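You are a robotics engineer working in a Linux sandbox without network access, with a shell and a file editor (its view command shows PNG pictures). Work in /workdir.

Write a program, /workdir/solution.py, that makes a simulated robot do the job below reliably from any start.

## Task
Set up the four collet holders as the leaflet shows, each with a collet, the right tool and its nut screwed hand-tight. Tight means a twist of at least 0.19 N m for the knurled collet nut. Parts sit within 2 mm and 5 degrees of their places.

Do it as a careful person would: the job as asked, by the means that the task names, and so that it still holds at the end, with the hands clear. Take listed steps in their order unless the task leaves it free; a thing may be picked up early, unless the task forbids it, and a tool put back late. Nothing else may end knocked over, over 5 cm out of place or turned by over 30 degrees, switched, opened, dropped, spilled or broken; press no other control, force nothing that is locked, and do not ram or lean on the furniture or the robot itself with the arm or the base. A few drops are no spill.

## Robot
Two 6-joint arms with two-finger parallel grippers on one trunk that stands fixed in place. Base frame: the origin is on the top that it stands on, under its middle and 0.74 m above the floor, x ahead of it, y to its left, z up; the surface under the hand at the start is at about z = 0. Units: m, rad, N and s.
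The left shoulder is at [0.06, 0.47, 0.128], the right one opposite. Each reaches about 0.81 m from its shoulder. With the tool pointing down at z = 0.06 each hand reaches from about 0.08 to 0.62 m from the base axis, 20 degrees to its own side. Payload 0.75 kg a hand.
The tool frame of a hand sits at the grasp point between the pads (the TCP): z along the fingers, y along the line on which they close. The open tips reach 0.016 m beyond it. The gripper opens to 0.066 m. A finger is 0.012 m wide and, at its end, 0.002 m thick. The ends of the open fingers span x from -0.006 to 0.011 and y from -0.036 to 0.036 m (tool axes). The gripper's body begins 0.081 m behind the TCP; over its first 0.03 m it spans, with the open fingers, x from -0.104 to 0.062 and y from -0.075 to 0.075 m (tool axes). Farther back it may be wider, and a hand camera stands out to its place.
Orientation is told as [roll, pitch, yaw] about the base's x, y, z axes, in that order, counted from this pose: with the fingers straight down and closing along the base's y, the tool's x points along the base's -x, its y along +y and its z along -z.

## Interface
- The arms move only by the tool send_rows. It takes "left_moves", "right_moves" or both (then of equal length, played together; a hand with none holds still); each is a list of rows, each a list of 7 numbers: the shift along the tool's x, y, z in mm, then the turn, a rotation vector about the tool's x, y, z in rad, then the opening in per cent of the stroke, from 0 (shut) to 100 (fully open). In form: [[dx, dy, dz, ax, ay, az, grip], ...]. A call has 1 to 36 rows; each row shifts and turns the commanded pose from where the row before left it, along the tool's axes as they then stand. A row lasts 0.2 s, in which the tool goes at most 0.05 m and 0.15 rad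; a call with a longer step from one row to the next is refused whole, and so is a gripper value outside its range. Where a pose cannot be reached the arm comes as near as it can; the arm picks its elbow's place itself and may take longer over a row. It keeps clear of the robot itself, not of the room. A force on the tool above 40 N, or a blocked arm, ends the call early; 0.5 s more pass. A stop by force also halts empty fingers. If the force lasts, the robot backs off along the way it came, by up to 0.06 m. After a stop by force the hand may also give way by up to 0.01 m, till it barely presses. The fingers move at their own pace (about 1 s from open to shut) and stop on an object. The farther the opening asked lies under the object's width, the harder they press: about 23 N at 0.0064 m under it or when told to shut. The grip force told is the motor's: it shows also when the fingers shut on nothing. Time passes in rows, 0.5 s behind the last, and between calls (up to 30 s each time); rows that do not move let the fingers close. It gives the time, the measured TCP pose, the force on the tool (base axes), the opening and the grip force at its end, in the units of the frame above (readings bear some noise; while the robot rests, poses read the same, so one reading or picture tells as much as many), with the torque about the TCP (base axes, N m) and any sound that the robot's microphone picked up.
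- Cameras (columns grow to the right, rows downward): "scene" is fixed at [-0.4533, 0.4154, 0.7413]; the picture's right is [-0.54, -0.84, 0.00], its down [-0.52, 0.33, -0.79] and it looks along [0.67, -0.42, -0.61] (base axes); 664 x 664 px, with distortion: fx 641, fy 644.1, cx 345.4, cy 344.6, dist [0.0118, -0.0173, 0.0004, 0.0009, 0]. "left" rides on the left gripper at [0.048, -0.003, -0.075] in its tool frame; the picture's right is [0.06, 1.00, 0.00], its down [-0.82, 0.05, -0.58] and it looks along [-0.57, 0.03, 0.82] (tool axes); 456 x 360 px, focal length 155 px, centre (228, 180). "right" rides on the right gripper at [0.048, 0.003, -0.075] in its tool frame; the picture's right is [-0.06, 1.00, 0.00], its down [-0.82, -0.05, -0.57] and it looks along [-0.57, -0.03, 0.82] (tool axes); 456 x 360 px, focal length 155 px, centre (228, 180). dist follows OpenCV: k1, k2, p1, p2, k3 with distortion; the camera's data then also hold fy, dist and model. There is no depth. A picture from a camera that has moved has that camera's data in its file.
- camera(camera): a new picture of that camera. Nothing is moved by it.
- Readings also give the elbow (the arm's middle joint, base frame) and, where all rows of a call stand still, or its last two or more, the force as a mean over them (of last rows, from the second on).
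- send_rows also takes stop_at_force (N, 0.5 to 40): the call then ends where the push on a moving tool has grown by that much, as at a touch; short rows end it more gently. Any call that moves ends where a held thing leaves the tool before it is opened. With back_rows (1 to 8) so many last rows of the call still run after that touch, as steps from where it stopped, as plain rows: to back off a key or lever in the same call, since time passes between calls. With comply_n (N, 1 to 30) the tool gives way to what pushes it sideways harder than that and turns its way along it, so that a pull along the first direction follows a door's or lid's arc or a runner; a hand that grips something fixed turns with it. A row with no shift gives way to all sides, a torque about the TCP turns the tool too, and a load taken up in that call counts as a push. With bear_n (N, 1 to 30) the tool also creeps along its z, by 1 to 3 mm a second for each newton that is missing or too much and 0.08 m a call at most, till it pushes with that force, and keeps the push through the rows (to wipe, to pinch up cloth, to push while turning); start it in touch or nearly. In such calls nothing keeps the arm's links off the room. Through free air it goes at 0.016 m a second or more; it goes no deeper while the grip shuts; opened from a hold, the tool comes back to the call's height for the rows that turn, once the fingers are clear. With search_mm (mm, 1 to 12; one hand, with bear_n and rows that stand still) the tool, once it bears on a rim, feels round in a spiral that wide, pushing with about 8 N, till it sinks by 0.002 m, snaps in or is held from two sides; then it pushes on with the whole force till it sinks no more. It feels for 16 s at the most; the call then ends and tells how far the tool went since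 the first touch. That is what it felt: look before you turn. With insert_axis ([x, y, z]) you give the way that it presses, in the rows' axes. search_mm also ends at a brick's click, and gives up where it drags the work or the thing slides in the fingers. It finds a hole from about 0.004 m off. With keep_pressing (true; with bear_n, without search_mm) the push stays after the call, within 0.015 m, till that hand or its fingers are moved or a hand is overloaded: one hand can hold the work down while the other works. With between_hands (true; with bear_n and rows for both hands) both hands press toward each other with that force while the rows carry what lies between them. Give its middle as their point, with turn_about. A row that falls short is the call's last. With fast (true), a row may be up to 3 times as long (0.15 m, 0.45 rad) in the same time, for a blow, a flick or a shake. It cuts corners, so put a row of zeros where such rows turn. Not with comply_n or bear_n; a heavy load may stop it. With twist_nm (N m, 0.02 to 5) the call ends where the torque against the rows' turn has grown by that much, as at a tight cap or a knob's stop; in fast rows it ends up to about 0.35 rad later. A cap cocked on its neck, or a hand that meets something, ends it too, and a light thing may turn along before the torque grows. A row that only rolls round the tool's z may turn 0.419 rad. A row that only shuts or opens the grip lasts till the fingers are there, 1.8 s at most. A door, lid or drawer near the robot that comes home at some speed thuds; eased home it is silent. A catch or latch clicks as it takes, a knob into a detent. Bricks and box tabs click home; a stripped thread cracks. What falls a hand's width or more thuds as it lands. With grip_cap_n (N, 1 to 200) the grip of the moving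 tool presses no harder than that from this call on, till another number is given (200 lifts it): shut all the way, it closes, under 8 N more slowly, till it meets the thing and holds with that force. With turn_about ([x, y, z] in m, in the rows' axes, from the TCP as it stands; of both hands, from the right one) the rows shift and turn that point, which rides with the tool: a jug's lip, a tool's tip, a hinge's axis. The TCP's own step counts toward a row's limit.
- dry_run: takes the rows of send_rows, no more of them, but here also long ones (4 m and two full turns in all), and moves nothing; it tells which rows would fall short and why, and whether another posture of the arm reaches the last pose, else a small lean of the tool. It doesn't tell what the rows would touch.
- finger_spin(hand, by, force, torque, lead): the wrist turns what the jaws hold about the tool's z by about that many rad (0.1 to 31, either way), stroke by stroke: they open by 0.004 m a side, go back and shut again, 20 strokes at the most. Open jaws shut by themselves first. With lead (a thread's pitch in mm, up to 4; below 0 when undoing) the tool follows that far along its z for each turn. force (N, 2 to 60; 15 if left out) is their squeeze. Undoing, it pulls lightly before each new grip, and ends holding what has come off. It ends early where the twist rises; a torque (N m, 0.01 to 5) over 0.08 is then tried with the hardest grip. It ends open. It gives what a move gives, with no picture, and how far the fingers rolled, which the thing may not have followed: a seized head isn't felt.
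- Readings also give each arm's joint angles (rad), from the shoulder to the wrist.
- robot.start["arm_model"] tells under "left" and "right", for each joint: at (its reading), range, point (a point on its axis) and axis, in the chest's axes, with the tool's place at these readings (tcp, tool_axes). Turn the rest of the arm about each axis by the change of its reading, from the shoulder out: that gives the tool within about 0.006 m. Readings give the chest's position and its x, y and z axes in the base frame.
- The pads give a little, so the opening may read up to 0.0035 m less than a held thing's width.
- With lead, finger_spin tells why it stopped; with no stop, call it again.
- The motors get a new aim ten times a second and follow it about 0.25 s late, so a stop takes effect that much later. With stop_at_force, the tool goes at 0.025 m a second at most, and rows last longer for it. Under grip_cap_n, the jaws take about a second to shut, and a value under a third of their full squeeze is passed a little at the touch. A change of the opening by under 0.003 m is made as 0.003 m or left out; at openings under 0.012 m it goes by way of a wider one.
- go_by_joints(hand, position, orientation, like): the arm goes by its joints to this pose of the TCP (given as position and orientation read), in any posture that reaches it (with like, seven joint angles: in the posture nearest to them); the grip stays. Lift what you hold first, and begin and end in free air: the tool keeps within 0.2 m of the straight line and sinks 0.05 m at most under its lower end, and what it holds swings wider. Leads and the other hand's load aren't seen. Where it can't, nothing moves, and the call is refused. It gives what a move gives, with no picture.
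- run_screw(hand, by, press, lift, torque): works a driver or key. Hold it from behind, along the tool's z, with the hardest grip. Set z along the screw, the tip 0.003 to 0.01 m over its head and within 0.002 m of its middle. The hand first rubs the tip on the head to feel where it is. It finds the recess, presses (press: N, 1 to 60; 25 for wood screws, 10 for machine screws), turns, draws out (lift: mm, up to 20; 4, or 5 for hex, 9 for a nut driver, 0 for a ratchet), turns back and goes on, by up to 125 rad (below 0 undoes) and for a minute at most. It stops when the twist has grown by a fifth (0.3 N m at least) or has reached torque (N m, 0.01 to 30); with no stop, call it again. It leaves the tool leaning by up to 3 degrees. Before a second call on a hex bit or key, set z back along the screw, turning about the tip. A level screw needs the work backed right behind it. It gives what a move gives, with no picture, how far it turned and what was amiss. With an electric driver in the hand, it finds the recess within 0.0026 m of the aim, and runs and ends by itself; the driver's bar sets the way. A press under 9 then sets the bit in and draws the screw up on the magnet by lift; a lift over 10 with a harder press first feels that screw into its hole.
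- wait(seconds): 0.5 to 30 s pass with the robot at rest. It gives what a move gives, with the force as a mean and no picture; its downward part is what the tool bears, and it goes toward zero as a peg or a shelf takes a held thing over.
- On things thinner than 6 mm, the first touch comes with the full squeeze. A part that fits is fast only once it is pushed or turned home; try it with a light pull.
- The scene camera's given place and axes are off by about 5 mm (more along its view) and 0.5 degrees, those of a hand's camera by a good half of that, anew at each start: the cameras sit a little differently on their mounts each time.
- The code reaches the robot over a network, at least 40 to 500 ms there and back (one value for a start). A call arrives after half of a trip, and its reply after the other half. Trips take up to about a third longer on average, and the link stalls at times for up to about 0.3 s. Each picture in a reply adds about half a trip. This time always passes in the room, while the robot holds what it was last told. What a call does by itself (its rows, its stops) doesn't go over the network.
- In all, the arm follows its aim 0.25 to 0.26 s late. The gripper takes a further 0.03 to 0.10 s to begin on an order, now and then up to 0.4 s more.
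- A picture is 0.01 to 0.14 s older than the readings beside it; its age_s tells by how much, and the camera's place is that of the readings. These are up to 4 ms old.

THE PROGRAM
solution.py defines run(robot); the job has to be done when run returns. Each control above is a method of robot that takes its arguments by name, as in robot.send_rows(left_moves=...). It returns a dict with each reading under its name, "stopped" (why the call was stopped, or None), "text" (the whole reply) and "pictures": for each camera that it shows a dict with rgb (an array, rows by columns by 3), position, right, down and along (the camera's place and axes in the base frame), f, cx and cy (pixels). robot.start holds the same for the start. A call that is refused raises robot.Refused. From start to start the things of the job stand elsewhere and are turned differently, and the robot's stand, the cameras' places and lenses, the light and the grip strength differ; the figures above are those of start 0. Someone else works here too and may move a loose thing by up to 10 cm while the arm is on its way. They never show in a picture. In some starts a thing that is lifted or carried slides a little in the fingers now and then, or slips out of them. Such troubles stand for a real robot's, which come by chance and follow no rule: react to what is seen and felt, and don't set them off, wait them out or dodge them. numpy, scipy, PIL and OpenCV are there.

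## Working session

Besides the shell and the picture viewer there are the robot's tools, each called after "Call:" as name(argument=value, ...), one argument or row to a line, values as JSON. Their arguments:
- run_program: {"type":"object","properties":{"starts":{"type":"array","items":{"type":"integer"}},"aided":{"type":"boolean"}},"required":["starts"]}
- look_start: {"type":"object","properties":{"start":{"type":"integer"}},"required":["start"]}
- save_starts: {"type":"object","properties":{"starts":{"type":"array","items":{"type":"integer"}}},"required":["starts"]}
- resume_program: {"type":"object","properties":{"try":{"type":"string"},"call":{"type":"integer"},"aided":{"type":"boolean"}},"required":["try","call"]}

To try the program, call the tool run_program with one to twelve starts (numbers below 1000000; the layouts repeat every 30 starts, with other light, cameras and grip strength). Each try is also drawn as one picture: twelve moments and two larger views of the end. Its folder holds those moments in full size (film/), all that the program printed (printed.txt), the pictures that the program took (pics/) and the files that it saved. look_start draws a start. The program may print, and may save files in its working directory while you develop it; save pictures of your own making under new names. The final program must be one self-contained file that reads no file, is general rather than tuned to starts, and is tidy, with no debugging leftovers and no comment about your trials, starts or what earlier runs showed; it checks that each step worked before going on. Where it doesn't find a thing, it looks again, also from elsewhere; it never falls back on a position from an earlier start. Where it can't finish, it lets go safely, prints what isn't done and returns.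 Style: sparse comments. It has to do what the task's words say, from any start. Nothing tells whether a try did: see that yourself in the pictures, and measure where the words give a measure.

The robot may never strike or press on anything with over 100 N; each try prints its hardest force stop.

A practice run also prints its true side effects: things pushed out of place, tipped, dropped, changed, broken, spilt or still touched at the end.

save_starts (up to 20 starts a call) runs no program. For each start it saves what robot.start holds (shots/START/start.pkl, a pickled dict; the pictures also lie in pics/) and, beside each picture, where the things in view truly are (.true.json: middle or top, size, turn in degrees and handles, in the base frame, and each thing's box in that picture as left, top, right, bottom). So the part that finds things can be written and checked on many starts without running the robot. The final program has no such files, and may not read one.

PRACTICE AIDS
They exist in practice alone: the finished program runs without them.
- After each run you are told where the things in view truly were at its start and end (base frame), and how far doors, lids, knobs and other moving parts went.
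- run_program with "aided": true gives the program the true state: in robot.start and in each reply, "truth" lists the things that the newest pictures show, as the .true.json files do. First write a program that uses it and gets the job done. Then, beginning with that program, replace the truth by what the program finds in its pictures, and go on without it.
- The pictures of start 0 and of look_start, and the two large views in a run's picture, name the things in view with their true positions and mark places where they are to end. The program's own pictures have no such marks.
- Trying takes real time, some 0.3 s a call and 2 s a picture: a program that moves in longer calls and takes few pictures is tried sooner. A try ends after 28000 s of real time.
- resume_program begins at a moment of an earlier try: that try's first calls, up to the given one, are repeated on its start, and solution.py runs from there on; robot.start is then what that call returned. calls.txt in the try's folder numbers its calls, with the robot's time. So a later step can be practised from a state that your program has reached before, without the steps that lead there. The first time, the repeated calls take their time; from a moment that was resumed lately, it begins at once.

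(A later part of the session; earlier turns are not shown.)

```bash
cd /workdir; cat dev/p1.py
```

```text
"""Sets up the four collet holders: collets first, then tools, then nuts, as on the leaflet."""
from collections import namedtuple
from contextlib import suppress
from copy import copy
from functools import partial
from itertools import permutations, product

import cv2
import numpy as np
from numpy.linalg import norm
from scipy.spatial import cKDTree
from scipy.spatial.transform import Rotation

MM = 0.001
DEG = np.pi / 180
UP = np.array([0.0, 0.0, 1.0])

RACK = (0.0332, 0.160, 0.035)       # half width, half length, height
PITCH = 0.080
FLANGE_R, FLANGE_Z = 0.025, 0.0472
NOSE_R, MOUTH_R, NOSE_Z = 0.0152, 0.0126, 0.0771

COLLET_BLOCK, TOOL_BLOCK = 0.020, 0.032     # heights
BLOCK_HALF, BLOCK_HOLES = 0.0495, np.array(list(product((-0.027, 0.027), (-0.027, 0.027), [0])))
LEAFLET_HALF, LEAFLET_TOP = 0.210, np.array([0.141, 0, 0.265])
WALL = 0.42                         # behind the rack

# A part's frame is at the middle of its foot. profile: (radius, height) in mm; hold: where it is gripped;
# seat: the height of its foot in a holder; taper: how much it slopes when it lies; colour: relative to the bench.
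Kind = namedtuple("Kind", "name radius height hold seat profile taper colour")
COLLET = Kind("collet", 0.0125, 0.034, 0.028, 0.055, ((8.7, 0), (12.3, 25), (12.4, 30), (9.5, 34)), 8, None)
NUT = Kind("nut", 0.021, 0.024, 0.012, 0.068, ((20, 0), (21, 1), (21, 21), (18, 24)), 0, None)
TOOLS = (Kind("silver spot drill", 0.006, 0.072, 0.052, 0.047, ((6, 0), (6, 67), (0.5, 72)), 0, (0.7, 0.81, 1.05)),
         Kind("gold twist drill", 0.006, 0.085, 0.058, 0.047, ((6, 0), (6, 82), (0.5, 85)), 0, (0.67, 0.62, 0.35)),
         Kind("brown countersink", 0.006, 0.073, 0.052, 0.047, ((6, 0), (6, 55), (8, 58), (8, 65), (0.5, 73)), 2,
              (0.5, 0.33, 0.3)),
         Kind("black reamer", 0.006, 0.081, 0.058, 0.047, ((6, 0), (6, 49), (4, 52), (4.8, 64), (4.8, 81)), 0,
              (0.22, 0.31, 0.52)))                  # for T1 to T4
KINDS, FLUTED = (COLLET, *TOOLS, NUT), TOOLS[1:]
BLOCK_COLOUR, BENCH_COLOUR = (0.36, 0.68, 1.29), (1, 1, 1)
BLUE = 0.47                         # only the blocks are colder in colour

UPRIGHT, LYING, INVERTED = range(3)
ANY, BRIGHTER, DARKER, WARMER, COLDER = range(5)    # how the outer side of an edge differs


# ---------------------------------------------------------------- geometry

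def turn(vector):
    return cv2.Rodrigues(np.asarray(vector, float))[0]


def turn_of(matrix):
    return Rotation.from_matrix(matrix).as_rotvec()


def unit(vector):
    return vector / (norm(vector, axis=-1, keepdims=True) + 1e-12)


def cross(a, b):
    return a[..., [1, 2, 0]] * b[..., [2, 0, 1]] - a[..., [2, 0, 1]] * b[..., [1, 2, 0]]


def level(point, z=0.0):
    return np.array([point[0], point[1], z])


def heading(angle):
    return np.array([np.cos(angle), np.sin(angle), 0.0])


def bearing(vector):
    return np.arctan2(vector[1], vector[0])


def wrap(angle):
    return (angle + np.pi) % (2 * np.pi) - np.pi


def within(frame, half_x, half_y, places):
    return (abs(frame.into(places)[..., :2]) < (half_x, half_y)).all(-1)


class Pose:
    def __init__(self, p, R):
        self.p, self.R = np.asarray(p, float), np.asarray(R, float)

    def __matmul__(self, other):
        return Pose(self.out(other.p), self.R @ other.R)

    def out(self, points):
        return points @ self.R.T + self.p

    def into(self, points):
        return (points - self.p) @ self.R

    def inverse(self):
        return Pose(-self.p @ self.R, self.R.T)

    def moved(self, step, pivot=None):
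        """Shifted by the step's first three numbers and turned by its last three."""
        R, pivot = turn(step[3:]), self.p if pivot is None else pivot
        return Pose(pivot + R @ (self.p - pivot) + step[:3], R @ self.R)

    def shifted(self, step):
        return Pose(self.p + step, self.R)

    def step_to(self, other):
        return np.r_[other.p - self.p, turn_of(other.R @ self.R.T)]


def attitude(yaw, lean=0.0):
    """Hand axes with the camera facing along yaw and the fingers swung that way by lean."""
    return turn([0, 0, yaw]) @ turn([0, -lean, 0]) @ np.diag([-1.0, 1.0, -1.0])


def standing(x, y, yaw=0.0, z=0.0):
    return Pose([x, y, z], turn([0, 0, yaw]))


def tilt_of(kind, posture):
    return (0, 90 - kind.taper, 180)[posture] * DEG


def resting(kind, tilt, frame):
    """The pose of a part on the level surface of a frame, with its middle over the origin and tilted along x."""
    R = turn([0, tilt, 0])
    lowest = min(z * np.cos(tilt) - radius * np.sin(tilt) for radius, z in kind.profile) * MM
    return frame @ Pose(-level(R[:, 2] * kind.height / 2, lowest), R)


# ---------------------------------------------------------------- outlines
# An outline has a row for each sample: point (3), tangent (3), weight, contrast.
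# Tangents run anticlockwise as seen, so that the outer side is on their right.

def samples(points, tangents, weight, contrast):
    out = np.empty((len(points), 8))
    out[:, :3], out[:, 3:6], out[:, 6], out[:, 7] = points, tangents, weight, contrast
    return out


def segment(a, b, count, weight=1.0, contrast=ANY):
    a, b = np.asarray(a, float), np.asarray(b, float)
    return samples(a + (b - a) * (np.arange(count)[:, None] + 0.5) / count, unit(b - a), weight, contrast)


def ring(centre, radius, count, weight=1.0, contrast=ANY):
    angle = np.arange(count) * 2 * np.pi / count
    x, y, z = np.cos(angle), np.sin(angle), np.zeros(count)
    return samples(centre + radius * np.c_[x, y, z], np.c_[-y, x, z], weight, contrast)


def facing(outline, eye):
    """Cosine between a level outline's outer side and the way to the eye."""
    return (cross(outline[:, 3:6], UP) * unit(eye - outline[:, :3])).sum(1)


def box_outline(half_x, half_y, height, eye, gap):
    corners = np.array([[half_x, half_y, 0], [-half_x, half_y, 0], [-half_x, -half_y, 0], [half_x, -half_y, 0]])
    lines = []
    for a, b in zip(corners, np.roll(corners, -1, 0)):
        seen = cross(b - a, UP) @ (eye - a) > 0
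        count = round(norm(b - a) / gap)
        lines.append(segment(a, b, count, 0.6 * seen, WARMER))
        lines.append(segment(a + height * UP, b + height * UP, count, 1.0 - seen, WARMER))
    return np.vstack(lines)


def hide(outline, eye, posts):
    """Drops what lies behind upright cylinders, given as (centre, radius, bottom, top)."""
    points = outline[:, :3]
    sight = eye - points
    rise = np.where(abs(sight[:, 2]) < 1e-6, 1e-6, sight[:, 2])
    for centre, radius, bottom, top in posts:
        ends = np.sort(np.clip((np.array([[bottom], [top]]) - points[:, 2]) / rise, 0, 1), 0)
        offset = centre[:2] - points[:, :2]
        t = np.clip((offset * sight[:, :2]).sum(1) / ((sight[:, :2] ** 2).sum(1) + 1e-12), *ends)
        outline[(ends[1] > 0.004) & (norm(t[:, None] * sight[:, :2] - offset, axis=1) < radius), 6] = 0
    return outline


def holder_place(index):
    return np.array([0.0, (1.5 - index) * PITCH, 0.0])


def rack_outline(eye, loads=(None,) * 4):
    """In the rack's frame; loads gives the cylinders that stand on each holder."""
    lines, posts = [box_outline(*RACK, eye, 0.006)], []
    for index, load in enumerate(loads):
        place = holder_place(index)
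        lines.append(ring(place + FLANGE_Z * UP, FLANGE_R, 40, 1.0, DARKER))
        lines.append(ring(place + NOSE_Z * UP, NOSE_R, 32, 0.7, DARKER))
        lines.append(ring(place + NOSE_Z * UP, MOUTH_R, 32, 0.0 if load else 1.0, BRIGHTER))
        posts += [(place, FLANGE_R + MM, RACK[2], FLANGE_Z), (place, NOSE_R + MM, FLANGE_Z, NOSE_Z)]
        posts += [(place, *cylinder) for cylinder in load or ()]
    return hide(np.vstack(lines), eye, posts)


def block_outline(height, eye):
    radius = 0.0068 if height == TOOL_BLOCK else 0.0112
    holes = [ring(hole + height * UP, radius, 16, 0.3, BRIGHTER) for hole in BLOCK_HOLES]
    return np.vstack([box_outline(BLOCK_HALF, BLOCK_HALF, height, eye, 0.004), *holes])


def part_outline(kind, posture, eye):
    """Of a standing collet or nut, in a frame on the surface under it."""
    top, upright = kind.height * UP, posture == UPRIGHT
    if kind is COLLET:
        shoulder = ring(top - 3 * MM * upright * UP, (12.4 if upright else 8.7) * MM, 32, 0.5)
        shoulder[:, 6] *= facing(shoulder, eye) > -0.45
        return np.vstack([ring(top - MM * upright * UP, 6.1 * MM, 24, 1.0, BRIGHTER), shoulder])
    rim, foot = ring(top - 2 * MM * UP, 20.7 * MM, 48, 1.0, BRIGHTER), ring(MM * UP, 20.7 * MM, 48, 0.3, BRIGHTER)
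    rim[:, 6] *= np.where(facing(rim, eye) < 0, 1, 0.3)
    foot[:, 6] *= facing(foot, eye) > 0.1
    return np.vstack([ring(top, (10 if upright else 15.5) * MM, 28), rim, foot])


def shank_outline(radius, eye):
    side, low, high = cross(UP, unit(level(eye))) * radius, 2 * MM * UP, 30 * MM * UP
    foot = ring(0.7 * MM * UP, radius - 0.5 * MM, 36, 1.5, BRIGHTER)
    foot[:, 6] *= facing(foot, eye) > 0.1
    flanks = [segment(a, b, 14, 1.0, BRIGHTER) for a, b in ((low + side, high + side), (high - side, low - side))]
    return np.vstack([foot, *flanks])


def column(radius, bottom, top, gap=0.005):
    """Points on the wall of an upright cylinder."""
    circle = ring(np.zeros(3), radius, max(6, int(2 * np.pi * radius / gap)))[:, :3]
    return np.vstack([circle + z * UP for z in np.linspace(bottom, top, int((top - bottom) / gap) + 2)])


def sheet(corner, across, along, gap):
    """Points on a parallelogram."""
    u, v = np.meshgrid(*(np.linspace(0, 1, int(norm(side) / gap) + 2) for side in (across, along)))
    return corner + np.outer(u, across) + np.outer(v, along)


def box(half_x, half_y, height):
    """Points on the top and along the foot of a box."""
    top = sheet([-half_x, -half_y, height], [2 * half_x, 0, 0], [0, 2 * half_y, 0], 0.004)
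    return np.vstack([top, box_outline(half_x, half_y, 0, UP, 0.004)[:, :3]])


# A finger's inner face (two corners on its far edge, one at the near tip) and its outer edge.
FINGER = np.array([[-9.3, 0, -40], [-0.6, 0, 16], [7, 0, 16], [7, 10.2, 16], [15.6, 28.3, -26]]) * MM


def finger_corners(width, side):
    return (FINGER + [0, width / 2, 0]) * [1, side, 1]


def finger_outline(width):
    lines = []
    for side in (1, -1):
        root, far, near, edge, back = finger_corners(width, side)
        for a, b, count in (((root + 2 * far) / 3, far, 14), (far, near, 8), (edge, (edge + back) / 2, 20)):
            lines.append(segment(*[a, b][::-side], count, 1.0, BRIGHTER))
    return np.vstack(lines)


# ---------------------------------------------------------------- pictures

def lookup(image, pixels):
    flat = pixels.reshape(-1, 2).astype(np.float32)
    count = len(flat)
    flat = np.resize(flat, (count // 1024 + 1, 1024, 2))
    values = cv2.remap(image, flat, None, cv2.INTER_LINEAR)
    return values.reshape(-1, *image.shape[2:])[:count].reshape(*pixels.shape[:-1], *image.shape[2:])


class Picture:
    """A hand camera's picture, with its colours taken relative to the bench top."""

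    def __init__(self, data, width):
        self.f, self.centre = data["f"], np.array([data["cx"], data["cy"]]) - 0.5
        self.width = width
        rgb = cv2.GaussianBlur(data["rgb"].astype(np.float32), (0, 0), 0.5) + 4
        wood = (rgb[..., 0] > 1.3 * rgb[..., 2]) & (rgb[..., 0] > rgb[..., 1]) & (rgb[..., 1] > 70)
        self.colour = rgb / (np.median(rgb[wood], 0) if wood.sum() > 500 else np.float32([200, 155, 110]))
        self.light = self.colour.mean(2)
        self.cold = (self.colour[..., 2] - self.colour[..., 0]) / (self.colour[..., 2] + self.colour[..., 0])
        self.free = np.zeros(rgb.shape[:2], np.float32)
        self.free[2:-2, 2:-2] = 1
        self.pose = None

    def pixels(self, points):
        return points[..., :2] / np.maximum(points[..., 2:], 0.005) * self.f + self.centre

    def project(self, points):
        return self.pixels(self.pose.into(points))

    def mask_fingers(self, mount):
        mask = np.zeros(self.free.shape, np.uint8)
        for side in (1, -1):
            root, far, near, edge, back = self.pixels(mount.into(finger_corners(self.width, side)))
            root = far + 4 * (root - far)
            tip = (near + edge) / 2 - [0, 2]
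            rim = [self.centre[0] + side * 400, back[1] - 14 + side * 400 * mount.R[0, 0]]
            shape = np.array([root, far, near, tip, edge, back, back - [0, 6], rim, [rim[0], root[1]]])
            cv2.fillPoly(mask, [np.round(shape * 16).astype(np.int32)], 1, shift=4)
        self.free[cv2.dilate(mask, np.ones((5, 5), np.uint8)) > 0] = 0

    def hull(self, points):
        """Which pixels lie within the hull of some points, given in camera axes."""
        mask = np.zeros(self.free.shape, np.uint8)
        pixels = np.round(self.pixels(points[points[:, 2] > 0.02])).astype(np.int32)
        if len(pixels):
            cv2.fillConvexPoly(mask, cv2.convexHull(pixels), 1)
        return mask > 0

    def cover(self, points):
        self.free[self.hull(points)] = 0

    def unlike(self, points):
        """A copy that is the brighter, the more it differs from the colour at some points, given in camera axes."""
        view, own = copy(self), np.median(lookup(self.colour, self.pixels(points)), 0)
        view.colour = np.repeat(0.8 * np.tanh(2 * norm(self.colour - own, axis=2, keepdims=True)), 3, 2)
        view.free = self.free.copy()
        return view

    def sample(self, image, points):
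        """The image's values at some places, and whether these are in view."""
        pixels = self.project(points)
        return lookup(image, pixels), lookup(self.free, pixels) > 0.99

    def steepness(self, points):
        """The sine of the angle from which some places are seen, or 0 where any is out of view."""
        return unit(self.pose.p - points.mean(0))[2] * self.sample(self.light, points)[1].all()

    def trace(self, outline, frame):
        """Pixels and outward normals of an outline whose frame is given in camera axes."""
        points = frame.out(outline[:, :3])
        pixels = self.pixels(points)
        along = unit(self.pixels(points + 1e-4 * outline[:, 3:6] @ frame.R.T) - pixels)
        return pixels, np.c_[-along[:, 1], along[:, 0]]

    def contrast(self, pixels, normals, kind, reach):
        step = lookup(self.colour, pixels + reach * normals) - lookup(self.colour, pixels - reach * normals)
        lighter, warmer = step.sum(-1), step[..., 0] - step[..., 2]
        right = np.choose(kind.astype(int), [1.0, lighter, -lighter, warmer, -warmer]) > 0
        return np.sqrt((step ** 2).sum(-1) / 3) * right * (lookup(self.free, pixels) > 0.99)

    def edges(self, pixels, normals, kind, window):
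        """Distance along each normal to the likeliest edge, and that edge's clearness."""
        offsets = np.arange(-2.5 * window - 0.5, 2.5 * window + 0.6, 0.25)
        profile = self.contrast(pixels[:, None] + offsets[:, None] * normals[:, None], normals[:, None],
                                kind[:, None], 0.6)
        before, middle, after = profile[:, :-2], profile[:, 1:-1], profile[:, 2:]
        peaks = middle * ((middle >= before) & (middle > after) & (before > 0) & (after > 0))
        best = (np.minimum(peaks, 0.3) * np.exp(-0.5 * (offsets[1:-1] / window) ** 2)).argmax(1)
        a, b, c, peak = (values[np.arange(len(best)), best] for values in (before, middle, after, peaks))
        shift = np.clip((a - c) / (2 * (a - 2 * b + c) - 1e-9), -0.5, 0.5)
        return offsets[best + 1] + 0.25 * shift, np.clip((peak - 0.025) / 0.1, 0, 1)


class Fit:
    """Fits model(x) -> (outline, its frame in camera axes) to a picture; x starts at 0 with covariance prior."""

    def __init__(self, picture, model, prior, tries=3, noise=1.0):
        self.picture, self.model, self.noise = picture, model, noise
        self.prior = np.diag(np.square(prior)) if np.ndim(prior) == 1 else prior
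        results = [self.refine(x) for x in self.seeds(tries)]
        _, self.score, self.seen, self.x, self.information = max(results, key=lambda result: result[0])

    def linearise(self, x):
        outline, frame = self.model(x)
        pixels, normals = self.picture.trace(outline, frame)
        slopes = []
        for step in np.eye(len(x)) * 1e-5:
            other, frame = self.model(x + step)
            slopes.append((self.picture.pixels(frame.out(other[:, :3])) - pixels) * 1e5)
        keep = (outline[:, 6] > 0) & (abs(pixels - self.picture.centre) < self.picture.centre + 15).all(1)
        return outline[keep], pixels[keep], normals[keep], np.stack(slopes, -1)[keep]

    def seeds(self, count):
        """Best places on a grid over the three directions in which the outline is least certain."""
        start = np.zeros(len(self.prior))
        outline, pixels, normals, slopes = self.linearise(start)
        if len(outline) < 8:
            return [start]
        root = np.linalg.cholesky(self.prior)
        across = np.einsum("ni,nij->nj", normals, slopes) @ root
        _, spans, modes = np.linalg.svd(across / np.sqrt(len(across)), full_matrices=False)
        spans, modes = spans[:3], modes[:3]
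        gap = max(0.8, (np.prod(np.maximum(5.5 * spans, 1)) / 3000) ** (1 / len(spans)))
        axes = [np.arange(-n, n + 1) * gap / max(span, 1e-9) for span in spans for n in [int(2.8 * span / gap)]]
        grid = np.stack(np.meshgrid(*axes), -1).reshape(-1, len(axes))
        grid = grid[norm(grid, axis=1) < 3.3]
        places = grid @ modes @ root.T
        some = slice(None, None, len(outline) // 160 + 1)
        moved = pixels[some] + np.einsum("nij,kj->kni", slopes[some], places)
        strength = self.picture.contrast(moved, normals[some], outline[some, 7], max(1.0, 0.7 * gap))
        score = np.minimum(strength, 0.3) @ outline[some, 6] * (1 - 0.01 * (grid ** 2).sum(1))
        chosen = []
        while len(chosen) < count and score.max() > 0:
            best = score.argmax()
            chosen.append(places[best])
            score[norm((grid - grid[best]) * spans, axis=1) < 1.9 * gap] = 0
        return chosen or [start]

    def refine(self, x):
        stiffness = np.linalg.inv(self.prior)
        for window in (2.2, 1.8, 1.4, 1.1, 0.9, 0.8):
            outline, pixels, normals, slopes = self.linearise(x)
            if len(outline) < 8:
                return -np.inf, 0.0, 0.0, x, 0 * stiffness
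            miss, clear = self.picture.edges(pixels, normals, outline[:, 7], window)
            across = np.einsum("ni,nij->nj", normals, slopes)
            step = np.zeros(len(x))
            for _ in range(3):
                weight = outline[:, 6] * clear / (1 + ((miss - across @ step) / (0.7 * window)) ** 2)
                information = across.T @ (across * weight[:, None]) / self.noise ** 2
                step = np.linalg.solve(information + stiffness,
                                       across.T @ (weight * miss) / self.noise ** 2 - stiffness @ x)
            x = x + step
        seen = outline[:, 6] @ (lookup(self.picture.free, pixels) > 0.99)
        support = outline[:, 6] @ (clear * np.exp(-0.5 * ((miss - across @ step) / 0.7) ** 2))
        return support - 0.5 * x @ stiffness @ x, support / (seen + 1e-9), seen, x, information

    def spread(self):
        return np.sqrt(np.diag(np.linalg.inv(self.information + np.linalg.inv(self.prior))))


def given_pose(data):
    axes = np.c_[data["right"], data["down"], data["along"]]
    return Pose(data["position"], Rotation.from_matrix(axes).as_matrix())
```

```bash
cd /workdir; cat dev/p2.py
```

```text
from p1 import *  #DEV


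# ---------------------------------------------------------------- calibration

JOINTS = [0, 1, 3, 4, 5, 6]
# Expected errors of an arm: joint zeros, foot, link lengths, hand's offset and turn, what is left at one place.
ARM_ERRORS = np.r_[np.array([1, 1.5, 1.5, 3, 3, 3]) * DEG, [6 * MM] * 3, [3 * MM] * 2, [2 * MM] * 3, [0.5 * DEG] * 3,
                   [1 * MM] * 3, [0.25 * DEG] * 3]


def skew(v):
    return np.array([[0, -v[2], v[1]], [v[2], 0, -v[0]], [-v[1], v[0], 0]])


class Chain:
    """An arm's kinematics, as read or with given errors."""

    def __init__(self, start, side):
        model, chest = start["arm_model"][side], np.array(start["chest position"])
        self.zero = np.array(model["at"])[JOINTS]
        self.range = np.array(model["range"])[JOINTS]
        self.points = np.array(model["point"])[JOINTS] + chest
        self.axes = unit(np.array(model["axis"], float)[JOINTS])
        self.tool = Pose(model["tcp"] + chest, Rotation.from_matrix(np.transpose(model["tool_axes"])).as_matrix())

    def forward(self, q, error=np.zeros(len(ARM_ERRORS))):
        """The hand's pose, its slopes by the errors (the first six are also those by the joints), and the joints."""
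        link, points, axes = Pose(np.zeros(3), np.eye(3)), np.empty((6, 3)), np.empty((6, 3))
        for i, angle in enumerate(q + error[:6] - self.zero):
            points[i], axes[i] = link.out(self.points[i]), link.R @ self.axes[i]
            R = turn(self.axes[i] * angle)
            link = link @ Pose(self.points[i] - R @ self.points[i], R)
        hand = link @ self.tool
        slopes = np.zeros((6, len(error)))
        slopes[:, :6] = np.c_[cross(axes, hand.p - points), axes].T
        slopes[:3, 6:9] = np.eye(3)
        slopes[:3, 9:11] = unit(points[[2, 4]] - points[[1, 2]]).T
        slopes[:3, 11:14] = slopes[3:, 14:17] = hand.R
        slopes[:, 17:] = np.eye(6)
        return hand.moved(slopes[:, 6:] @ error[6:]), slopes, points

    def inverse(self, goal, q, error=np.zeros(len(ARM_ERRORS))):
        """Joint angles for a pose, or None where it is out of reach."""
        for _ in range(25):
            hand, slopes, _ = self.forward(q, error)
            miss, J = hand.step_to(goal), slopes[:, :6]
            if abs(miss).max() < 2e-6:
                return q
            step = np.linalg.solve(J.T @ J + 1e-6 * np.eye(6), J.T @ miss)
            q = q + step * min(1, 0.5 / abs(step).max())
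        return None


class Calibration:
    """Kalman filter over the rack's place and both arms' errors, fed by sightings of the rack."""

    def __init__(self):
        count = len(ARM_ERRORS)
        self.parts = {"left": slice(3, 3 + count), "right": slice(3 + count, 3 + 2 * count)}
        self.x = np.r_[0.3, np.zeros(2 + 2 * count)]
        self.P = np.diag(np.r_[0.3, 0.3, 1.0, ARM_ERRORS, ARM_ERRORS] ** 2)
        self.seen_from = {}

    def rack(self):
        return standing(*self.x[:3])

    def error(self, side):
        return self.x[self.parts[side]]

    def wander(self, side, hand):
        """Forgets the part of the error that belongs to the place of the last sighting."""
        step = self.seen_from.get(side, hand).step_to(hand)
        kept = np.exp(-0.02 - norm(step[:3]) / 0.15 - norm(step[3:]))
        local = np.arange(-6, 0) + self.parts[side].stop
        self.x[local] *= kept
        self.P[local] *= kept
        self.P[:, local] *= kept
        self.P[local, local] += (1 - kept ** 2) * ARM_ERRORS[-6:] ** 2
        self.seen_from[side] = hand

    def sight(self, side, hand, slopes):
        """How the rack seems to shift and turn, seen from the hand, with each state."""
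        lever = np.eye(6)
        lever[:3, 3:] = skew(hand.p - self.rack().p)
        H = np.zeros((6, len(self.x)))
        H[[0, 1, 5], [0, 1, 2]] = 1
        H[:, self.parts[side]] = -lever @ slopes
        return H

    def update(self, H, surprise, noise):
        gain = np.linalg.solve(H @ self.P @ H.T + noise, H @ self.P).T
        self.x = self.x + gain @ surprise
        rest = np.eye(len(self.x)) - gain @ H
        self.P = rest @ self.P @ rest.T + gain @ noise @ gain.T


# ---------------------------------------------------------------- finding things

def lattice(centre, half, gap):
    """A level square of points; rows run along x, columns along y."""
    steps = np.arange(-round(half / gap), round(half / gap) + 1) * gap
    return centre + np.stack(np.broadcast_arrays(steps[:, None], steps, 0), -1)


def mosaic(pictures, feature, points):
    """A feature's mean over the pictures that show each point, else 0."""
    total, count = 0, 1e-3
    for picture in pictures:
        values, seen = picture.sample(feature(picture).astype(np.float32), points)
        weight = seen * unit(picture.pose.p - points)[..., 2] ** 3
        total, count = total + values * weight, count + weight
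    return total / count


def match(image, template):
    return cv2.filter2D(image.astype(np.float32), -1, template.astype(np.float32), borderType=cv2.BORDER_CONSTANT)


def best_match(points, layers, templates, half, yaws):
    """Score and frame where templates(x, y), one for each layer, agree best with the layers."""
    cells = lattice(np.zeros(3), half, points[1, 0, 0] - points[0, 0, 0])
    best = (-np.inf, None)
    for yaw in yaws:
        patterns = templates(*(cells @ turn([0, 0, yaw]))[..., :2].transpose(2, 0, 1))
        score = sum(map(match, layers, patterns)) / sum(abs(pattern).sum() for pattern in patterns)
        if score.max() > best[0]:
            best = (score.max(), standing(*points.reshape(-1, 3)[score.argmax(), :2], yaw))
    return best


def steel(picture):
    return (picture.cold > 0.12) & (picture.cold < 0.5)


def guess_rack(picture):
    """The likeliest frame of the rack: a grey-blue bar with four bright holders on it."""
    def templates(x, y):
        inside = (abs(x) < RACK[0]) & (abs(y) < RACK[1])
        around = (abs(x) < RACK[0] + 0.025) & (abs(y) < RACK[1] + 0.025) & ~inside
        holders = np.hypot(x, abs(abs(y) - PITCH) - PITCH / 2) < 0.022
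        return inside - 0.7 * around, 2.0 * holders - 0.8 * inside

    points = lattice([0.3, 0, RACK[2]], 0.38, 0.004)
    bar = mosaic([picture], lambda view: steel(view) * 2 - 1, points)
    shine = mosaic([picture], lambda view: steel(view) * np.clip(4 * view.light - 3, -1, 1), points + 0.02 * UP)
    return best_match(points, (bar, shine), templates, 0.2, np.arange(-45, 46, 3) * DEG)[1]


def guess_leaflet(pictures):
    """The frame of the leaflet's lower edge, where white paper meets the bench; x points behind it."""
    def templates(x, y):
        paper = (x > 0) & (x < 0.02) & (abs(y) < LEAFLET_HALF)
        bench = (abs(x + 0.005) < 0.015) & (abs(y) < LEAFLET_HALF + 0.04) & ~paper
        return [paper - 0.7 * bench]

    def white(view):
        return steel(view) * np.clip(4 * view.light - 3, 0, 1) * 2 - 1

    points = lattice([0.35, 0, 0], 0.5, 0.005)
    score, frame = best_match(points, [mosaic(pictures, white, points)], templates, 0.26, np.arange(-50, 51, 2) * DEG)
    return frame if score > 0.4 else None


def guess_blocks(pictures):
    """Frames of the blue squares."""
    def templates(x, y):
        reach = np.maximum(abs(x), abs(y))
        return [1.5 * (reach < BLOCK_HALF) - 0.5 * (reach < BLOCK_HALF + 0.02)]

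    points = lattice([0.25, 0, 0.026], 0.6, 0.004)
    blue, found = mosaic(pictures, lambda view: (view.cold > BLUE) * 2 - 1, points), []
    for _ in range(2):
        score, frame = best_match(points, [blue], templates, 0.1, np.arange(-45, 45, 5) * DEG)
        if score > 0.3:
            found.append(frame)
            blue[norm(points - frame.p, axis=-1) < 0.085] = -1
    return found


def guess_lying(pictures, kind, is_open, centre, half, gap):
    """Score and frame of the likeliest place where a part lies, level with a centre; x runs from foot to top."""
    radii, heights = np.transpose(kind.profile) * MM
    warm = kind in TOOLS and kind.colour[0] > kind.colour[2]
    shown = 1.0 if kind is NUT else 0.75            # bright flanks mirror the bench

    def templates(x, y):
        beyond = np.maximum(abs(y) - shown * np.interp(x + kind.height / 2, heights, radii), abs(x) - kind.height / 2)
        inside = np.clip(0.5 - beyond / gap, 0, 1)
        around = (1 - inside) * (beyond < 0.008)
        return [inside / inside.sum() - around / around.sum()]

    def tint(view):
        return np.clip((-view.cold if warm else view.cold) / 0.06 - 1.5, -1, 1)

    points = lattice(centre + 1.3 * kind.radius * UP, half, gap)
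    layer = np.where(is_open(points), mosaic(pictures, tint, points), -1)
    yaws = np.arange(0, 2 * np.pi, 50 * gap)
    score, frame = best_match(points, [layer], templates, kind.height / 2 + kind.radius + 0.008, yaws)
    return score, frame.shifted(centre[2] * UP)


def tip_ahead(picture, kind, frame):
    """Whether a lying tool's tip is along the frame's x: the flutes make that half uneven and narrower."""
    count = round(kind.height / 2 / MM) - 4
    strip = frame.out(lattice(np.zeros(3), count * MM, MM)[:, count - 7:count + 8])
    shades = cv2.blur(np.log(picture.sample(picture.colour, strip[:, 3:-3])[0]), (1, 3))
    change = ((shades[3:] - shades[:-3]) ** 2).mean((1, 2))
    width = np.minimum(abs(picture.sample(picture.cold * (picture.cold < BLUE), strip)[0]), 0.2).sum(1)
    return change[count + 2:].mean() / change[:count - 4].mean() > (width[-17:].sum() / width[:17].sum()) ** 4


def bore_is_wide(picture, frame):
    """Whether a standing nut has its threaded end up, where it has no top face round the hole."""
    inner, outer = (np.log(picture.sample(picture.colour, frame.out(ring(NUT.height * UP, radius, 24)[:, :3]))[0])
                    for radius in (0.0127, 0.017))
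    return norm(inner - outer, axis=1).mean() > 0.6


def tip_colour(pictures, hole):
    """The colour of what stands in a hole of the tool block, or None where no picture shows it from above."""
    points = level(hole) + column(0.003, 0.062, 0.074, 0.003)
    views = [picture.sample(picture.colour, points) for picture in pictures if unit(picture.pose.p - hole)[2] > 0.8]
    colours = [colour for colour, seen in views if seen.all()]
    return np.median(np.vstack(colours), 0) if colours else None


def colour_gap(colour, other):
    ratio = np.log(colour / other)
    return np.hypot(2 * norm(ratio - ratio.mean()), ratio.mean())


def spots(picture, kind, z):
    """Places on a level where a round thing as large as the kind stands out."""
    gap = 0.002
    points = lattice(level(picture.pose.p, z), min(0.32, 1.3 * picture.pose.p[2]), gap)
    feature = np.clip(np.minimum(picture.cold - 0.02, 0.5 - picture.cold) / 0.1, 0, 1)
    if kind is NUT:
        feature = np.maximum(feature, np.clip((0.35 - picture.light) / 0.15, 0, 1) * (picture.cold < 0.45))
    values, seen = picture.sample(feature.astype(np.float32), points)
    values = np.where(seen, values, 0.5)
    cells = lattice(np.zeros(3), kind.radius + 0.018, gap)
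    reach = norm(cells, axis=-1)
    core = (reach < 0.9 * kind.radius) & (reach > 0.45 * kind.radius)
    belt = (reach > kind.radius + 0.007) & (reach < kind.radius + 0.017)
    sector = np.round(np.arctan2(cells[..., 0], cells[..., 1]) / (np.pi / 4)) % 8
    around = np.sort([match(values, part / part.sum()) for part in (belt & (sector == k) for k in range(8))], 0)
    strength = match(values * seen, core / core.sum()) - around[1:4].mean(0) - 0.25 * around[4:].mean(0)
    peaks = (strength > 0.5) & (strength == cv2.dilate(strength, np.ones((13, 13), np.uint8)))
    peaks[:16] = peaks[-16:] = peaks[:, :16] = peaks[:, -16:] = False
    return points[peaks]


SLIDES = np.arange(-4, 32, 0.25) * MM
ACROSS, ALONG = np.meshgrid(np.linspace(-1, 1, 11), np.linspace(-1, 1.4, 13))


def tip_patches(picture, kind, seen, slides):
    """Log colours round the tip of a tool whose pose is given in camera axes, with the tool slid down."""
    centres = seen.out((kind.height - 0.7 * kind.radius - slides[:, None, None, None]) * UP)
    rays = unit(centres)
    up = unit(seen.R[:, 2] - rays * (rays @ seen.R[:, 2])[..., None])
    points = centres + kind.radius * (ACROSS[..., None] * cross(rays, up) + ALONG[..., None] * up)
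    return np.log(lookup(picture.colour, picture.pixels(points)) + 0.03)


def likeness(tip, patches):
    """How much each patch is like a tool's tip, in colour and in its edges."""
    def correlation(a, b):
        return unit(b.reshape(len(b), -1)) @ unit(a.ravel())

    change = (patches - tip)[:, np.hypot(ACROSS, np.maximum(ALONG, 0)) < 0.85]
    shading = np.clip(np.median(change, 1, keepdims=True).mean(-1, keepdims=True), -0.3, 0.3)
    unlike = sum(np.minimum(abs(change - offset).mean(-1), 0.4).mean(-1) for offset in (0, shading))
    a, b = np.diff(tip, axis=0)[:, 1:-1], np.diff(patches, axis=1)[:, :, 1:-1]
    c, d = (np.minimum(norm(edges, axis=-1), 0.3) for edges in (a, b))
    return (0.45 * correlation(a.clip(-0.25, 0.25), b.clip(-0.25, 0.25))
            + 0.3 * correlation(c - c.mean(), d - d.mean((1, 2), keepdims=True)) - unlike)
```

```bash
cd /workdir; cat dev/p3.py
```

```text
from p2 import *  #DEV


# ---------------------------------------------------------------- arms

STROKE, TIP = 0.066, 0.016
PAD = np.array([2.5, 0, 9]) * MM                    # where parts are held, in the hand's frame
PLAY = np.array([2.5, 11, 4.5, 2, 2, 2]) * 0.001    # half of each joint's dead band
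STICKY = np.array([0.1, 0.08, 0.01, 0.002, 0.002, 0.002])    # how much each joint is spared in small moves
REACH, WRIST = 0.592, 0.200


class Trouble(Exception):
    """A step did not work."""


def straight(a, b, gap=0.036):
    step = a.step_to(b)
    count = int(max(norm(step[:3]) / gap, norm(step[3:]) / 0.125)) + 1
    return [a.moved(step * (k + 1) / count) for k in range(count)]


class Arm:
    """Moves one hand to true poses, allowing for the arm's errors and the play in its joints."""

    def __init__(self, robot, side, calibration):
        self.robot, self.side, self.calibration = robot, side, calibration
        self.sign = 1 if side == "left" else -1
        self.chain = Chain(robot.start, side)
        self.shoulder = self.chain.points[1]
        self.limits = self.chain.range + [0.03, -0.03]
        self.limits[4, 0] = 0.25                    # a straight wrist cannot follow
        self.screwing = np.sign(self.chain.axes[5] @ self.chain.tool.R[:, 2]) * np.eye(6)[5]
        self.note(robot.start)
        self.aim, self.slack, self.opening = self.q, np.zeros(6), self.width
        self.given_mount = self.chain.forward(self.q)[0].inverse() @ given_pose(robot.start["pictures"][side])
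        self.mount, self.mount_fits = self.given_mount, []
        self.part = self.gripped = self.tip = None
        self.slide = 0.0

    def note(self, reply):
        self.q = np.array(reply[self.side + "_joint angles"])[JOINTS]
        self.width = reply[self.side + "_gripper_width"]
        self.lift = reply[self.side + "_ft_force"][2]
        self.twist = reply[self.side + "_wrist_torque"][2]

    @property
    def pose(self):
        return self.chain.forward(self.q, self.calibration.error(self.side))[0]

    @property
    def wrist(self):
        """The last joint's angle, which grows as the hand screws in."""
        return self.q @ self.screwing

    @property
    def held(self):
        """The held part's pose in the hand."""
        return self.gripped @ standing(0, 0, z=-self.slide)

    @property
    def point(self):
        """The held part's foot, or else the pads, in the hand's frame."""
        return self.held.p if self.part else PAD

    def holds(self):
        return self.part is not None and self.width > 0.005

    def polar(self, hand):
        """A pose as bearing and distance from the shoulder, height, and yaw from that bearing, roll and pitch."""
        out = hand.p - self.shoulder
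        yaw, roll, pitch = Rotation.from_matrix(hand.R @ attitude(0)).as_euler("ZXY")
        return np.array([bearing(out), norm(out[:2]), hand.p[2], wrap(yaw - bearing(out)), roll, pitch])

    def from_polar(self, angle, distance, z, yaw, roll, pitch):
        R = turn([0, 0, angle + yaw]) @ turn([roll, 0, 0]) @ attitude(0, -pitch)
        return Pose(level(self.shoulder, z) + distance * heading(angle), R)

    def headroom(self, hand):
        """How far the hand could rise from a pose before the arm is stretched out."""
        wrist = hand.p - WRIST * hand.R[:, 2] - self.shoulder
        spare = REACH ** 2 - wrist[0] ** 2 - wrist[1] ** 2
        return np.sqrt(spare) - wrist[2] if spare > 0 else -1.0

    def above(self, hand, height):
        return hand.shifted(min(height, self.headroom(hand)) * UP)

    def joints_along(self, poses):
        path, q = [], self.q
        for pose in poses:
            q = self.chain.inverse(pose, q, self.calibration.error(self.side))
            if q is None or (q < self.limits[:, 0]).any() or (q > self.limits[:, 1]).any():
                return None
            path.append(q)
        return path

    def commands(self, path):
        """Joint commands for a path, each with the side of the dead band that it leans on."""
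        sag, slack, commands = self.aim - self.q - self.slack, self.slack, []
        for before, q in zip([self.q] + path, path):
            slack = np.clip(slack + 6 * (q - before), -PLAY, PLAY)
            commands.append((q + sag + slack, slack))
        return commands

    def rows(self, aims):
        hands = [self.chain.forward(aim)[0] for aim in [self.aim] + aims]
        steps = [a.inverse() @ b for a, b in zip(hands, hands[1:])]
        grip = min(100.0, 100 * self.opening / STROKE)
        return [[*(step.p / MM).tolist(), *turn_of(step.R).tolist(), grip] for step in steps]

    def can_follow(self, poses):
        path = self.joints_along(poses)
        if path is None:
            return False
        aims = [aim for aim, _ in self.commands(path)][::-(len(path) // 30 + 1)][::-1]
        try:
            return "every row is in reach" in self.robot.dry_run(**{self.side + "_moves": self.rows(aims)})
        except self.robot.Refused:
            return False

    def can_reach(self, goal, rise):
        """Whether the hand can come down to a pose from that far above it, whatever lies between."""
        a, b = self.polar(self.pose), self.polar(goal.shifted(rise * UP))
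        poses = [self.from_polar(*(a + (b - a) * share)) for share in np.linspace(0.1, 1, 10)]
        poses = [self.above(pose, np.clip(0.2 - pose.p[2], 0, 0.15)) for pose in poses]
        return self.can_follow(poses + straight(poses[-1], goal, 0.05))

    def send(self, rows, aim, slack):
        try:
            reply = self.robot.send_rows(**{self.side + "_moves": rows})
        except self.robot.Refused as refusal:
            raise Trouble(f"a move was refused: {refusal}") from refusal
        MOVES.append((self.side, self.aim, self.q, [aim], np.array(reply[self.side + "_joint angles"])[JOINTS], CTX["robot"].n, reply[self.side + "_ft_force"], self.opening))  #DEV
        self.note(reply)
        self.aim, self.slack = aim, slack
        lag = self.chain.forward(self.q)[0].step_to(self.chain.forward(aim)[0])
        if reply["stopped"] or norm(lag[:3]) > 0.04 or norm(lag[3:]) > 0.15:
            self.aim, self.slack = self.q, np.zeros(6)
            raise Trouble(reply["stopped"] or "the arm fell short")
        if self.part and not self.holds():
            raise Trouble(f"the {self.part.kind.name} slipped out")

    def play(self, commands):
        steps, last = [], self.aim
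        for aim, slack in commands:
            step = self.chain.forward(last)[0].step_to(self.chain.forward(aim)[0])
            count = int(max(norm(step[:3]) / 0.048, norm(step[3:]) / 0.145)) + 1
            steps += [(last + (aim - last) * (k + 1) / count, slack) for k in range(count)]
            last = aim
        for first in range(0, len(steps), 36):
            some = steps[first:first + 36]
            self.send(self.rows([aim for aim, _ in some]), *some[-1])

    def follow(self, poses):
        path = self.joints_along(poses)
        if path is None:
            raise Trouble("a pose is out of reach")
        self.play(self.commands(path))

    def move(self, goal, gap=0.02):
        self.follow(straight(self.pose, goal, gap))

    def rise(self, height, gap=0.02):
        self.move(self.pose.shifted(min(height, self.headroom(self.pose) + 0.01) * UP), gap)

    def miss(self, goal):
        hand = self.pose
        return np.r_[goal.out(self.point) - hand.out(self.point), turn_of(goal.R @ hand.R.T)]

    def nudge(self, goal):
        """A small move, made mostly by the elbow and wrist, as the shoulder sticks and jumps."""
        hand, slopes, _ = self.chain.forward(self.q, self.calibration.error(self.side))
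        J, weight = slopes[:, :6], np.array([1, 1, 0.5, 0.05, 0.05, 0.05])
        J[:3] += cross(J[3:].T, hand.R @ self.point).T
        step = np.linalg.lstsq(np.vstack([J * weight[:, None], np.diag(STICKY)]),
                               np.r_[self.miss(goal) * weight, np.zeros(6)], rcond=None)[0]
        self.play(self.commands([self.q + step]))

    def settle(self, goal, within=0.7 * MM):
        """Corrects the hand till it is near enough or the arm no longer follows."""
        idle = 0
        for _ in range(6):
            miss, before = self.miss(goal), self.q
            if norm(miss[:3]) > 5 * MM or norm(miss[3:]) > 1.5 * DEG:
                self.move(goal, 0.012)
            elif norm(miss[:3] * [1, 1, 0.4]) > within and idle < 2:
                self.nudge(goal)
            else:
                break
            idle = idle + 1 if abs(self.q - before).max() < 0.002 else 0

    def lower(self, over, mouth, end):
        """Lowers the point along over(height), gently near the mouth, to the end or a touch; gives its height."""
        z, push = self.pose.out(self.point)[2], 0.0
        while z > end + 1.5 * MM:
            step = min(z - end, 0.003 if abs(z - mouth - MM) < 0.007 else np.clip(z - mouth - 0.005, 0.008, 0.012))
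            goal = over(z - step) if z > mouth + MM else self.pose.shifted(-step * UP)
            if step < 0.004:
                self.nudge(goal)
            else:
                self.move(goal, 0.02 if z > mouth else 0.004)
            before, z = z, self.pose.out(self.point)[2]
            push = max(0.0, push + step - (before - z))
            log("   lower z %.1f push %.1f" % (z * 1000, push * 1000), "off", -self.miss(over(z))[:2] * 1000, "tilt", self.miss(over(z))[3:5] / DEG)  #DEV
            if self.lift > 22 or push > (0.004 if self.lift > 7.5 else 0.010 if before - z < 0.4 * step else 0.018):
                self.move(self.pose.shifted(0.5 * push * UP))
                break
        return z

    def roll(self, angle, sink=0.0):
        """Turns the wrist alone; screwing in is positive."""
        count = int(abs(angle) / 0.41) + 1
        hand = self.chain.forward(self.aim)[0] @ Pose(sink * UP, turn(angle * UP))
        aim = self.chain.inverse(hand, self.aim + angle * self.screwing)
        row = [0, 0, sink / MM / count, 0, 0, angle / count, 100 * self.opening / STROKE]
        self.send([[float(value) for value in row]] * count, self.aim if aim is None else aim, self.slack)

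    def grip(self, opening):
        self.opening = opening
        self.play([(self.aim, self.slack)])
        if opening:                                 # the wrist gives up its twist as the fingers open
            self.aim, self.slack = np.r_[self.aim[:5], self.q[5]], np.r_[self.slack[:5], 0]

    def shuts_on(self, kind):
        """Shuts the fingers and tells whether they meet something as thick as a kind of part."""
        self.grip(0)
        return abs(self.width - 2 * kind.radius + MM) < 4.5 * MM

    def strain(self, enough):
        """Twists what is gripped in small steps; gives the highest twist."""
        peak = 0.0
        for _ in range(7):
            self.roll(0.035)
            peak = max(peak, self.twist)
            if peak >= enough:
                break
        return peak

    def take(self, part, planned, picture):
        """Notes how a part sits in the fingers that have just shut on it, which centre it between them."""
        seen = self.pose.inverse() @ part.pose
        at = planned.into(PAD)[2]
        R = turn(cross(planned.R[:, 2], unit(seen.R[:, 2] * [1, 0, 1]))) @ planned.R
        self.part, self.gripped, self.slide = part, Pose(seen.out(at * UP) * [1, 0, 1] - at * R[:, 2], R), 0.0
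        log("held", (self.gripped.p - planned.p) * 1000, "y %.1f" % (seen.out(at * UP)[1] * 1000), "w", self.width)  #DEV
        if part.kind in TOOLS:
            self.tip = tip_patches(picture, part.kind, self.mount.inverse() @ self.gripped, np.zeros(1))[0]

    def release(self, opening, rise=0.0):
        self.part = None
        self.grip(opening)
        if rise:
            self.rise(rise)

    def check_hold(self, picture):
        """Measures how far a tool or an upright nut has slid down in the fingers."""
        kind, seen, slide = self.part.kind, self.mount.inverse() @ self.gripped, self.slide
        if kind in TOOLS:
            score = likeness(self.tip, tip_patches(picture, kind, seen, SLIDES))
            slide = SLIDES[(score + 0.08 * (abs(SLIDES - slide) < 2 * MM)).argmax()]
            log("HOLD", kind.name, "%.1f" % (slide * 1000), "score %.2f" % score.max())  #DEV
        elif kind is NUT and self.part.posture == UPRIGHT:
            def model(x):
                frame = seen @ standing(0, 0, z=-self.slide - x[0])
                return part_outline(NUT, UPRIGHT, frame.inverse().p), frame

            fit = Fit(picture, model, [6 * MM])
            slide += fit.x[0] * (fit.score > 0.45)
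            log("HOLD nut %.1f" % (1000 * (self.slide + fit.x[0])), "score %.2f" % fit.score)  #DEV
        if abs(slide - self.slide) > 2 * MM:
            log("SLID", kind.name, "%.1f" % (slide * 1000))  #DEV
            self.slide = slide

    def check_tilt(self, picture):
        """Measures how a tool has tilted in the fingers; only sideways where its foot shows against the dark bore."""
        kind, held, across = self.part.kind, self.held, np.eye(3)[1]
        foot = self.pose.out(held.p)
        sight = picture.pose.p - foot
        clear = (foot[2] - COLLET.seat - COLLET.height) * norm(sight[:2]) / sight[2] > 0.011

        def tilt(forward, sideways):
            return np.r_[0, 0, 0, forward * across + sideways * cross(across, held.R[:, 2])]

        def model(x):
            frame = self.mount.inverse() @ held.moved(tilt(*x[:2]), PAD) @ standing(0, 0, z=x[2])
            return shank_outline(kind.radius + x[3], frame.inverse().p), frame

        seen = self.mount.inverse() @ held
        wall = kind.radius * unit(level(seen.inverse().p)) + np.outer(np.linspace(0.012, 0.03, 9), UP)
        view = picture.unlike(seen.out(wall))
        view.cover(seen.out(column(0.008, 0.05, kind.height)))
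        fit = Fit(view, model, [2.3 * DEG, 2.3 * DEG, 0.7 * MM, 0.3 * MM])
        log("TILT", kind.name, "clear %d" % clear, fit.x / [DEG, DEG, MM, MM], "score %.2f seen %d" % (fit.score, fit.seen))  #DEV
        picture.__dict__.setdefault("outs", []).append(model(fit.x)); self.last_fit = fit  #DEV
        if fit.score > 0.7 and fit.seen > 15:
            self.gripped = self.gripped.moved(tilt(fit.x[0] * clear, fit.x[1]), PAD)

    def look(self):
        picture = Picture(self.robot.camera(camera=self.side)["pictures"][self.side], self.width)
        if self.width > 0.06 and len(self.mount_fits) < 5:
            fit = Fit(picture, lambda x: (finger_outline(self.width), self.given_mount.moved(x).inverse()),
                      [2 * MM] * 3 + [0.25 * DEG] * 3, noise=0.5)
            if fit.score > 0.6:
                self.mount_fits.append(fit.x)
                self.mount = self.given_mount.moved(np.median(self.mount_fits, 0))
        picture.mask_fingers(self.mount)
        picture.arm, picture.q = self, self.q
        self.calibration.wander(self.side, self.pose)
        self.place(picture)
        keep(self, picture)  #DEV
        return picture

    def place(self, picture):
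        """Gives a picture its pose by the present calibration; returns how that shifts the rack in it."""
        hand, slopes, _ = self.chain.forward(picture.q, self.calibration.error(self.side))
        picture.pose = hand @ self.mount
        return self.calibration.sight(self.side, hand, slopes)

    def sight_rack(self, picture, loads, tries=3):
        """Improves the calibration from the rack in a picture; tells whether it was seen well."""
        H = self.place(picture)
        rack, camera, prior = self.calibration.rack(), picture.pose.inverse(), H @ self.calibration.P @ H.T

        def model(x):
            frame = camera @ rack.moved(x)
            return rack_outline(frame.inverse().p, loads), frame

        fit = Fit(picture, model, prior, tries)
        trace("rack", picture, fit)  #DEV
        if fit.score < 0.4 or fit.seen < 50:
            return False
        spread = np.linalg.inv(fit.information + np.eye(6))
        self.calibration.update(H, fit.x + spread @ np.linalg.solve(prior, fit.x), 4 * spread)
        self.place(picture)
        return True

    def find_rack(self, picture, loads):
        state, guess = self.calibration, guess_rack(picture)
        kept, yaw = (state.x.copy(), state.P.copy()), bearing(guess.R[:, 0])
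        if state.P[0, 0] > 0.05 ** 2:
            state.x[:3] = guess.p[0], guess.p[1], yaw
        across = np.zeros((3, 6))
        across[:2, :3], across[2, 5] = np.linalg.svd([guess.p - picture.pose.p])[2][1:], 1
        state.update(across @ self.place(picture), across @ state.rack().step_to(guess),
                     np.diag([0.008, 0.008, 2.5 * DEG]) ** 2)
        if self.sight_rack(picture, loads, tries=8):
            return True
        state.x, state.P = kept
        return False
```

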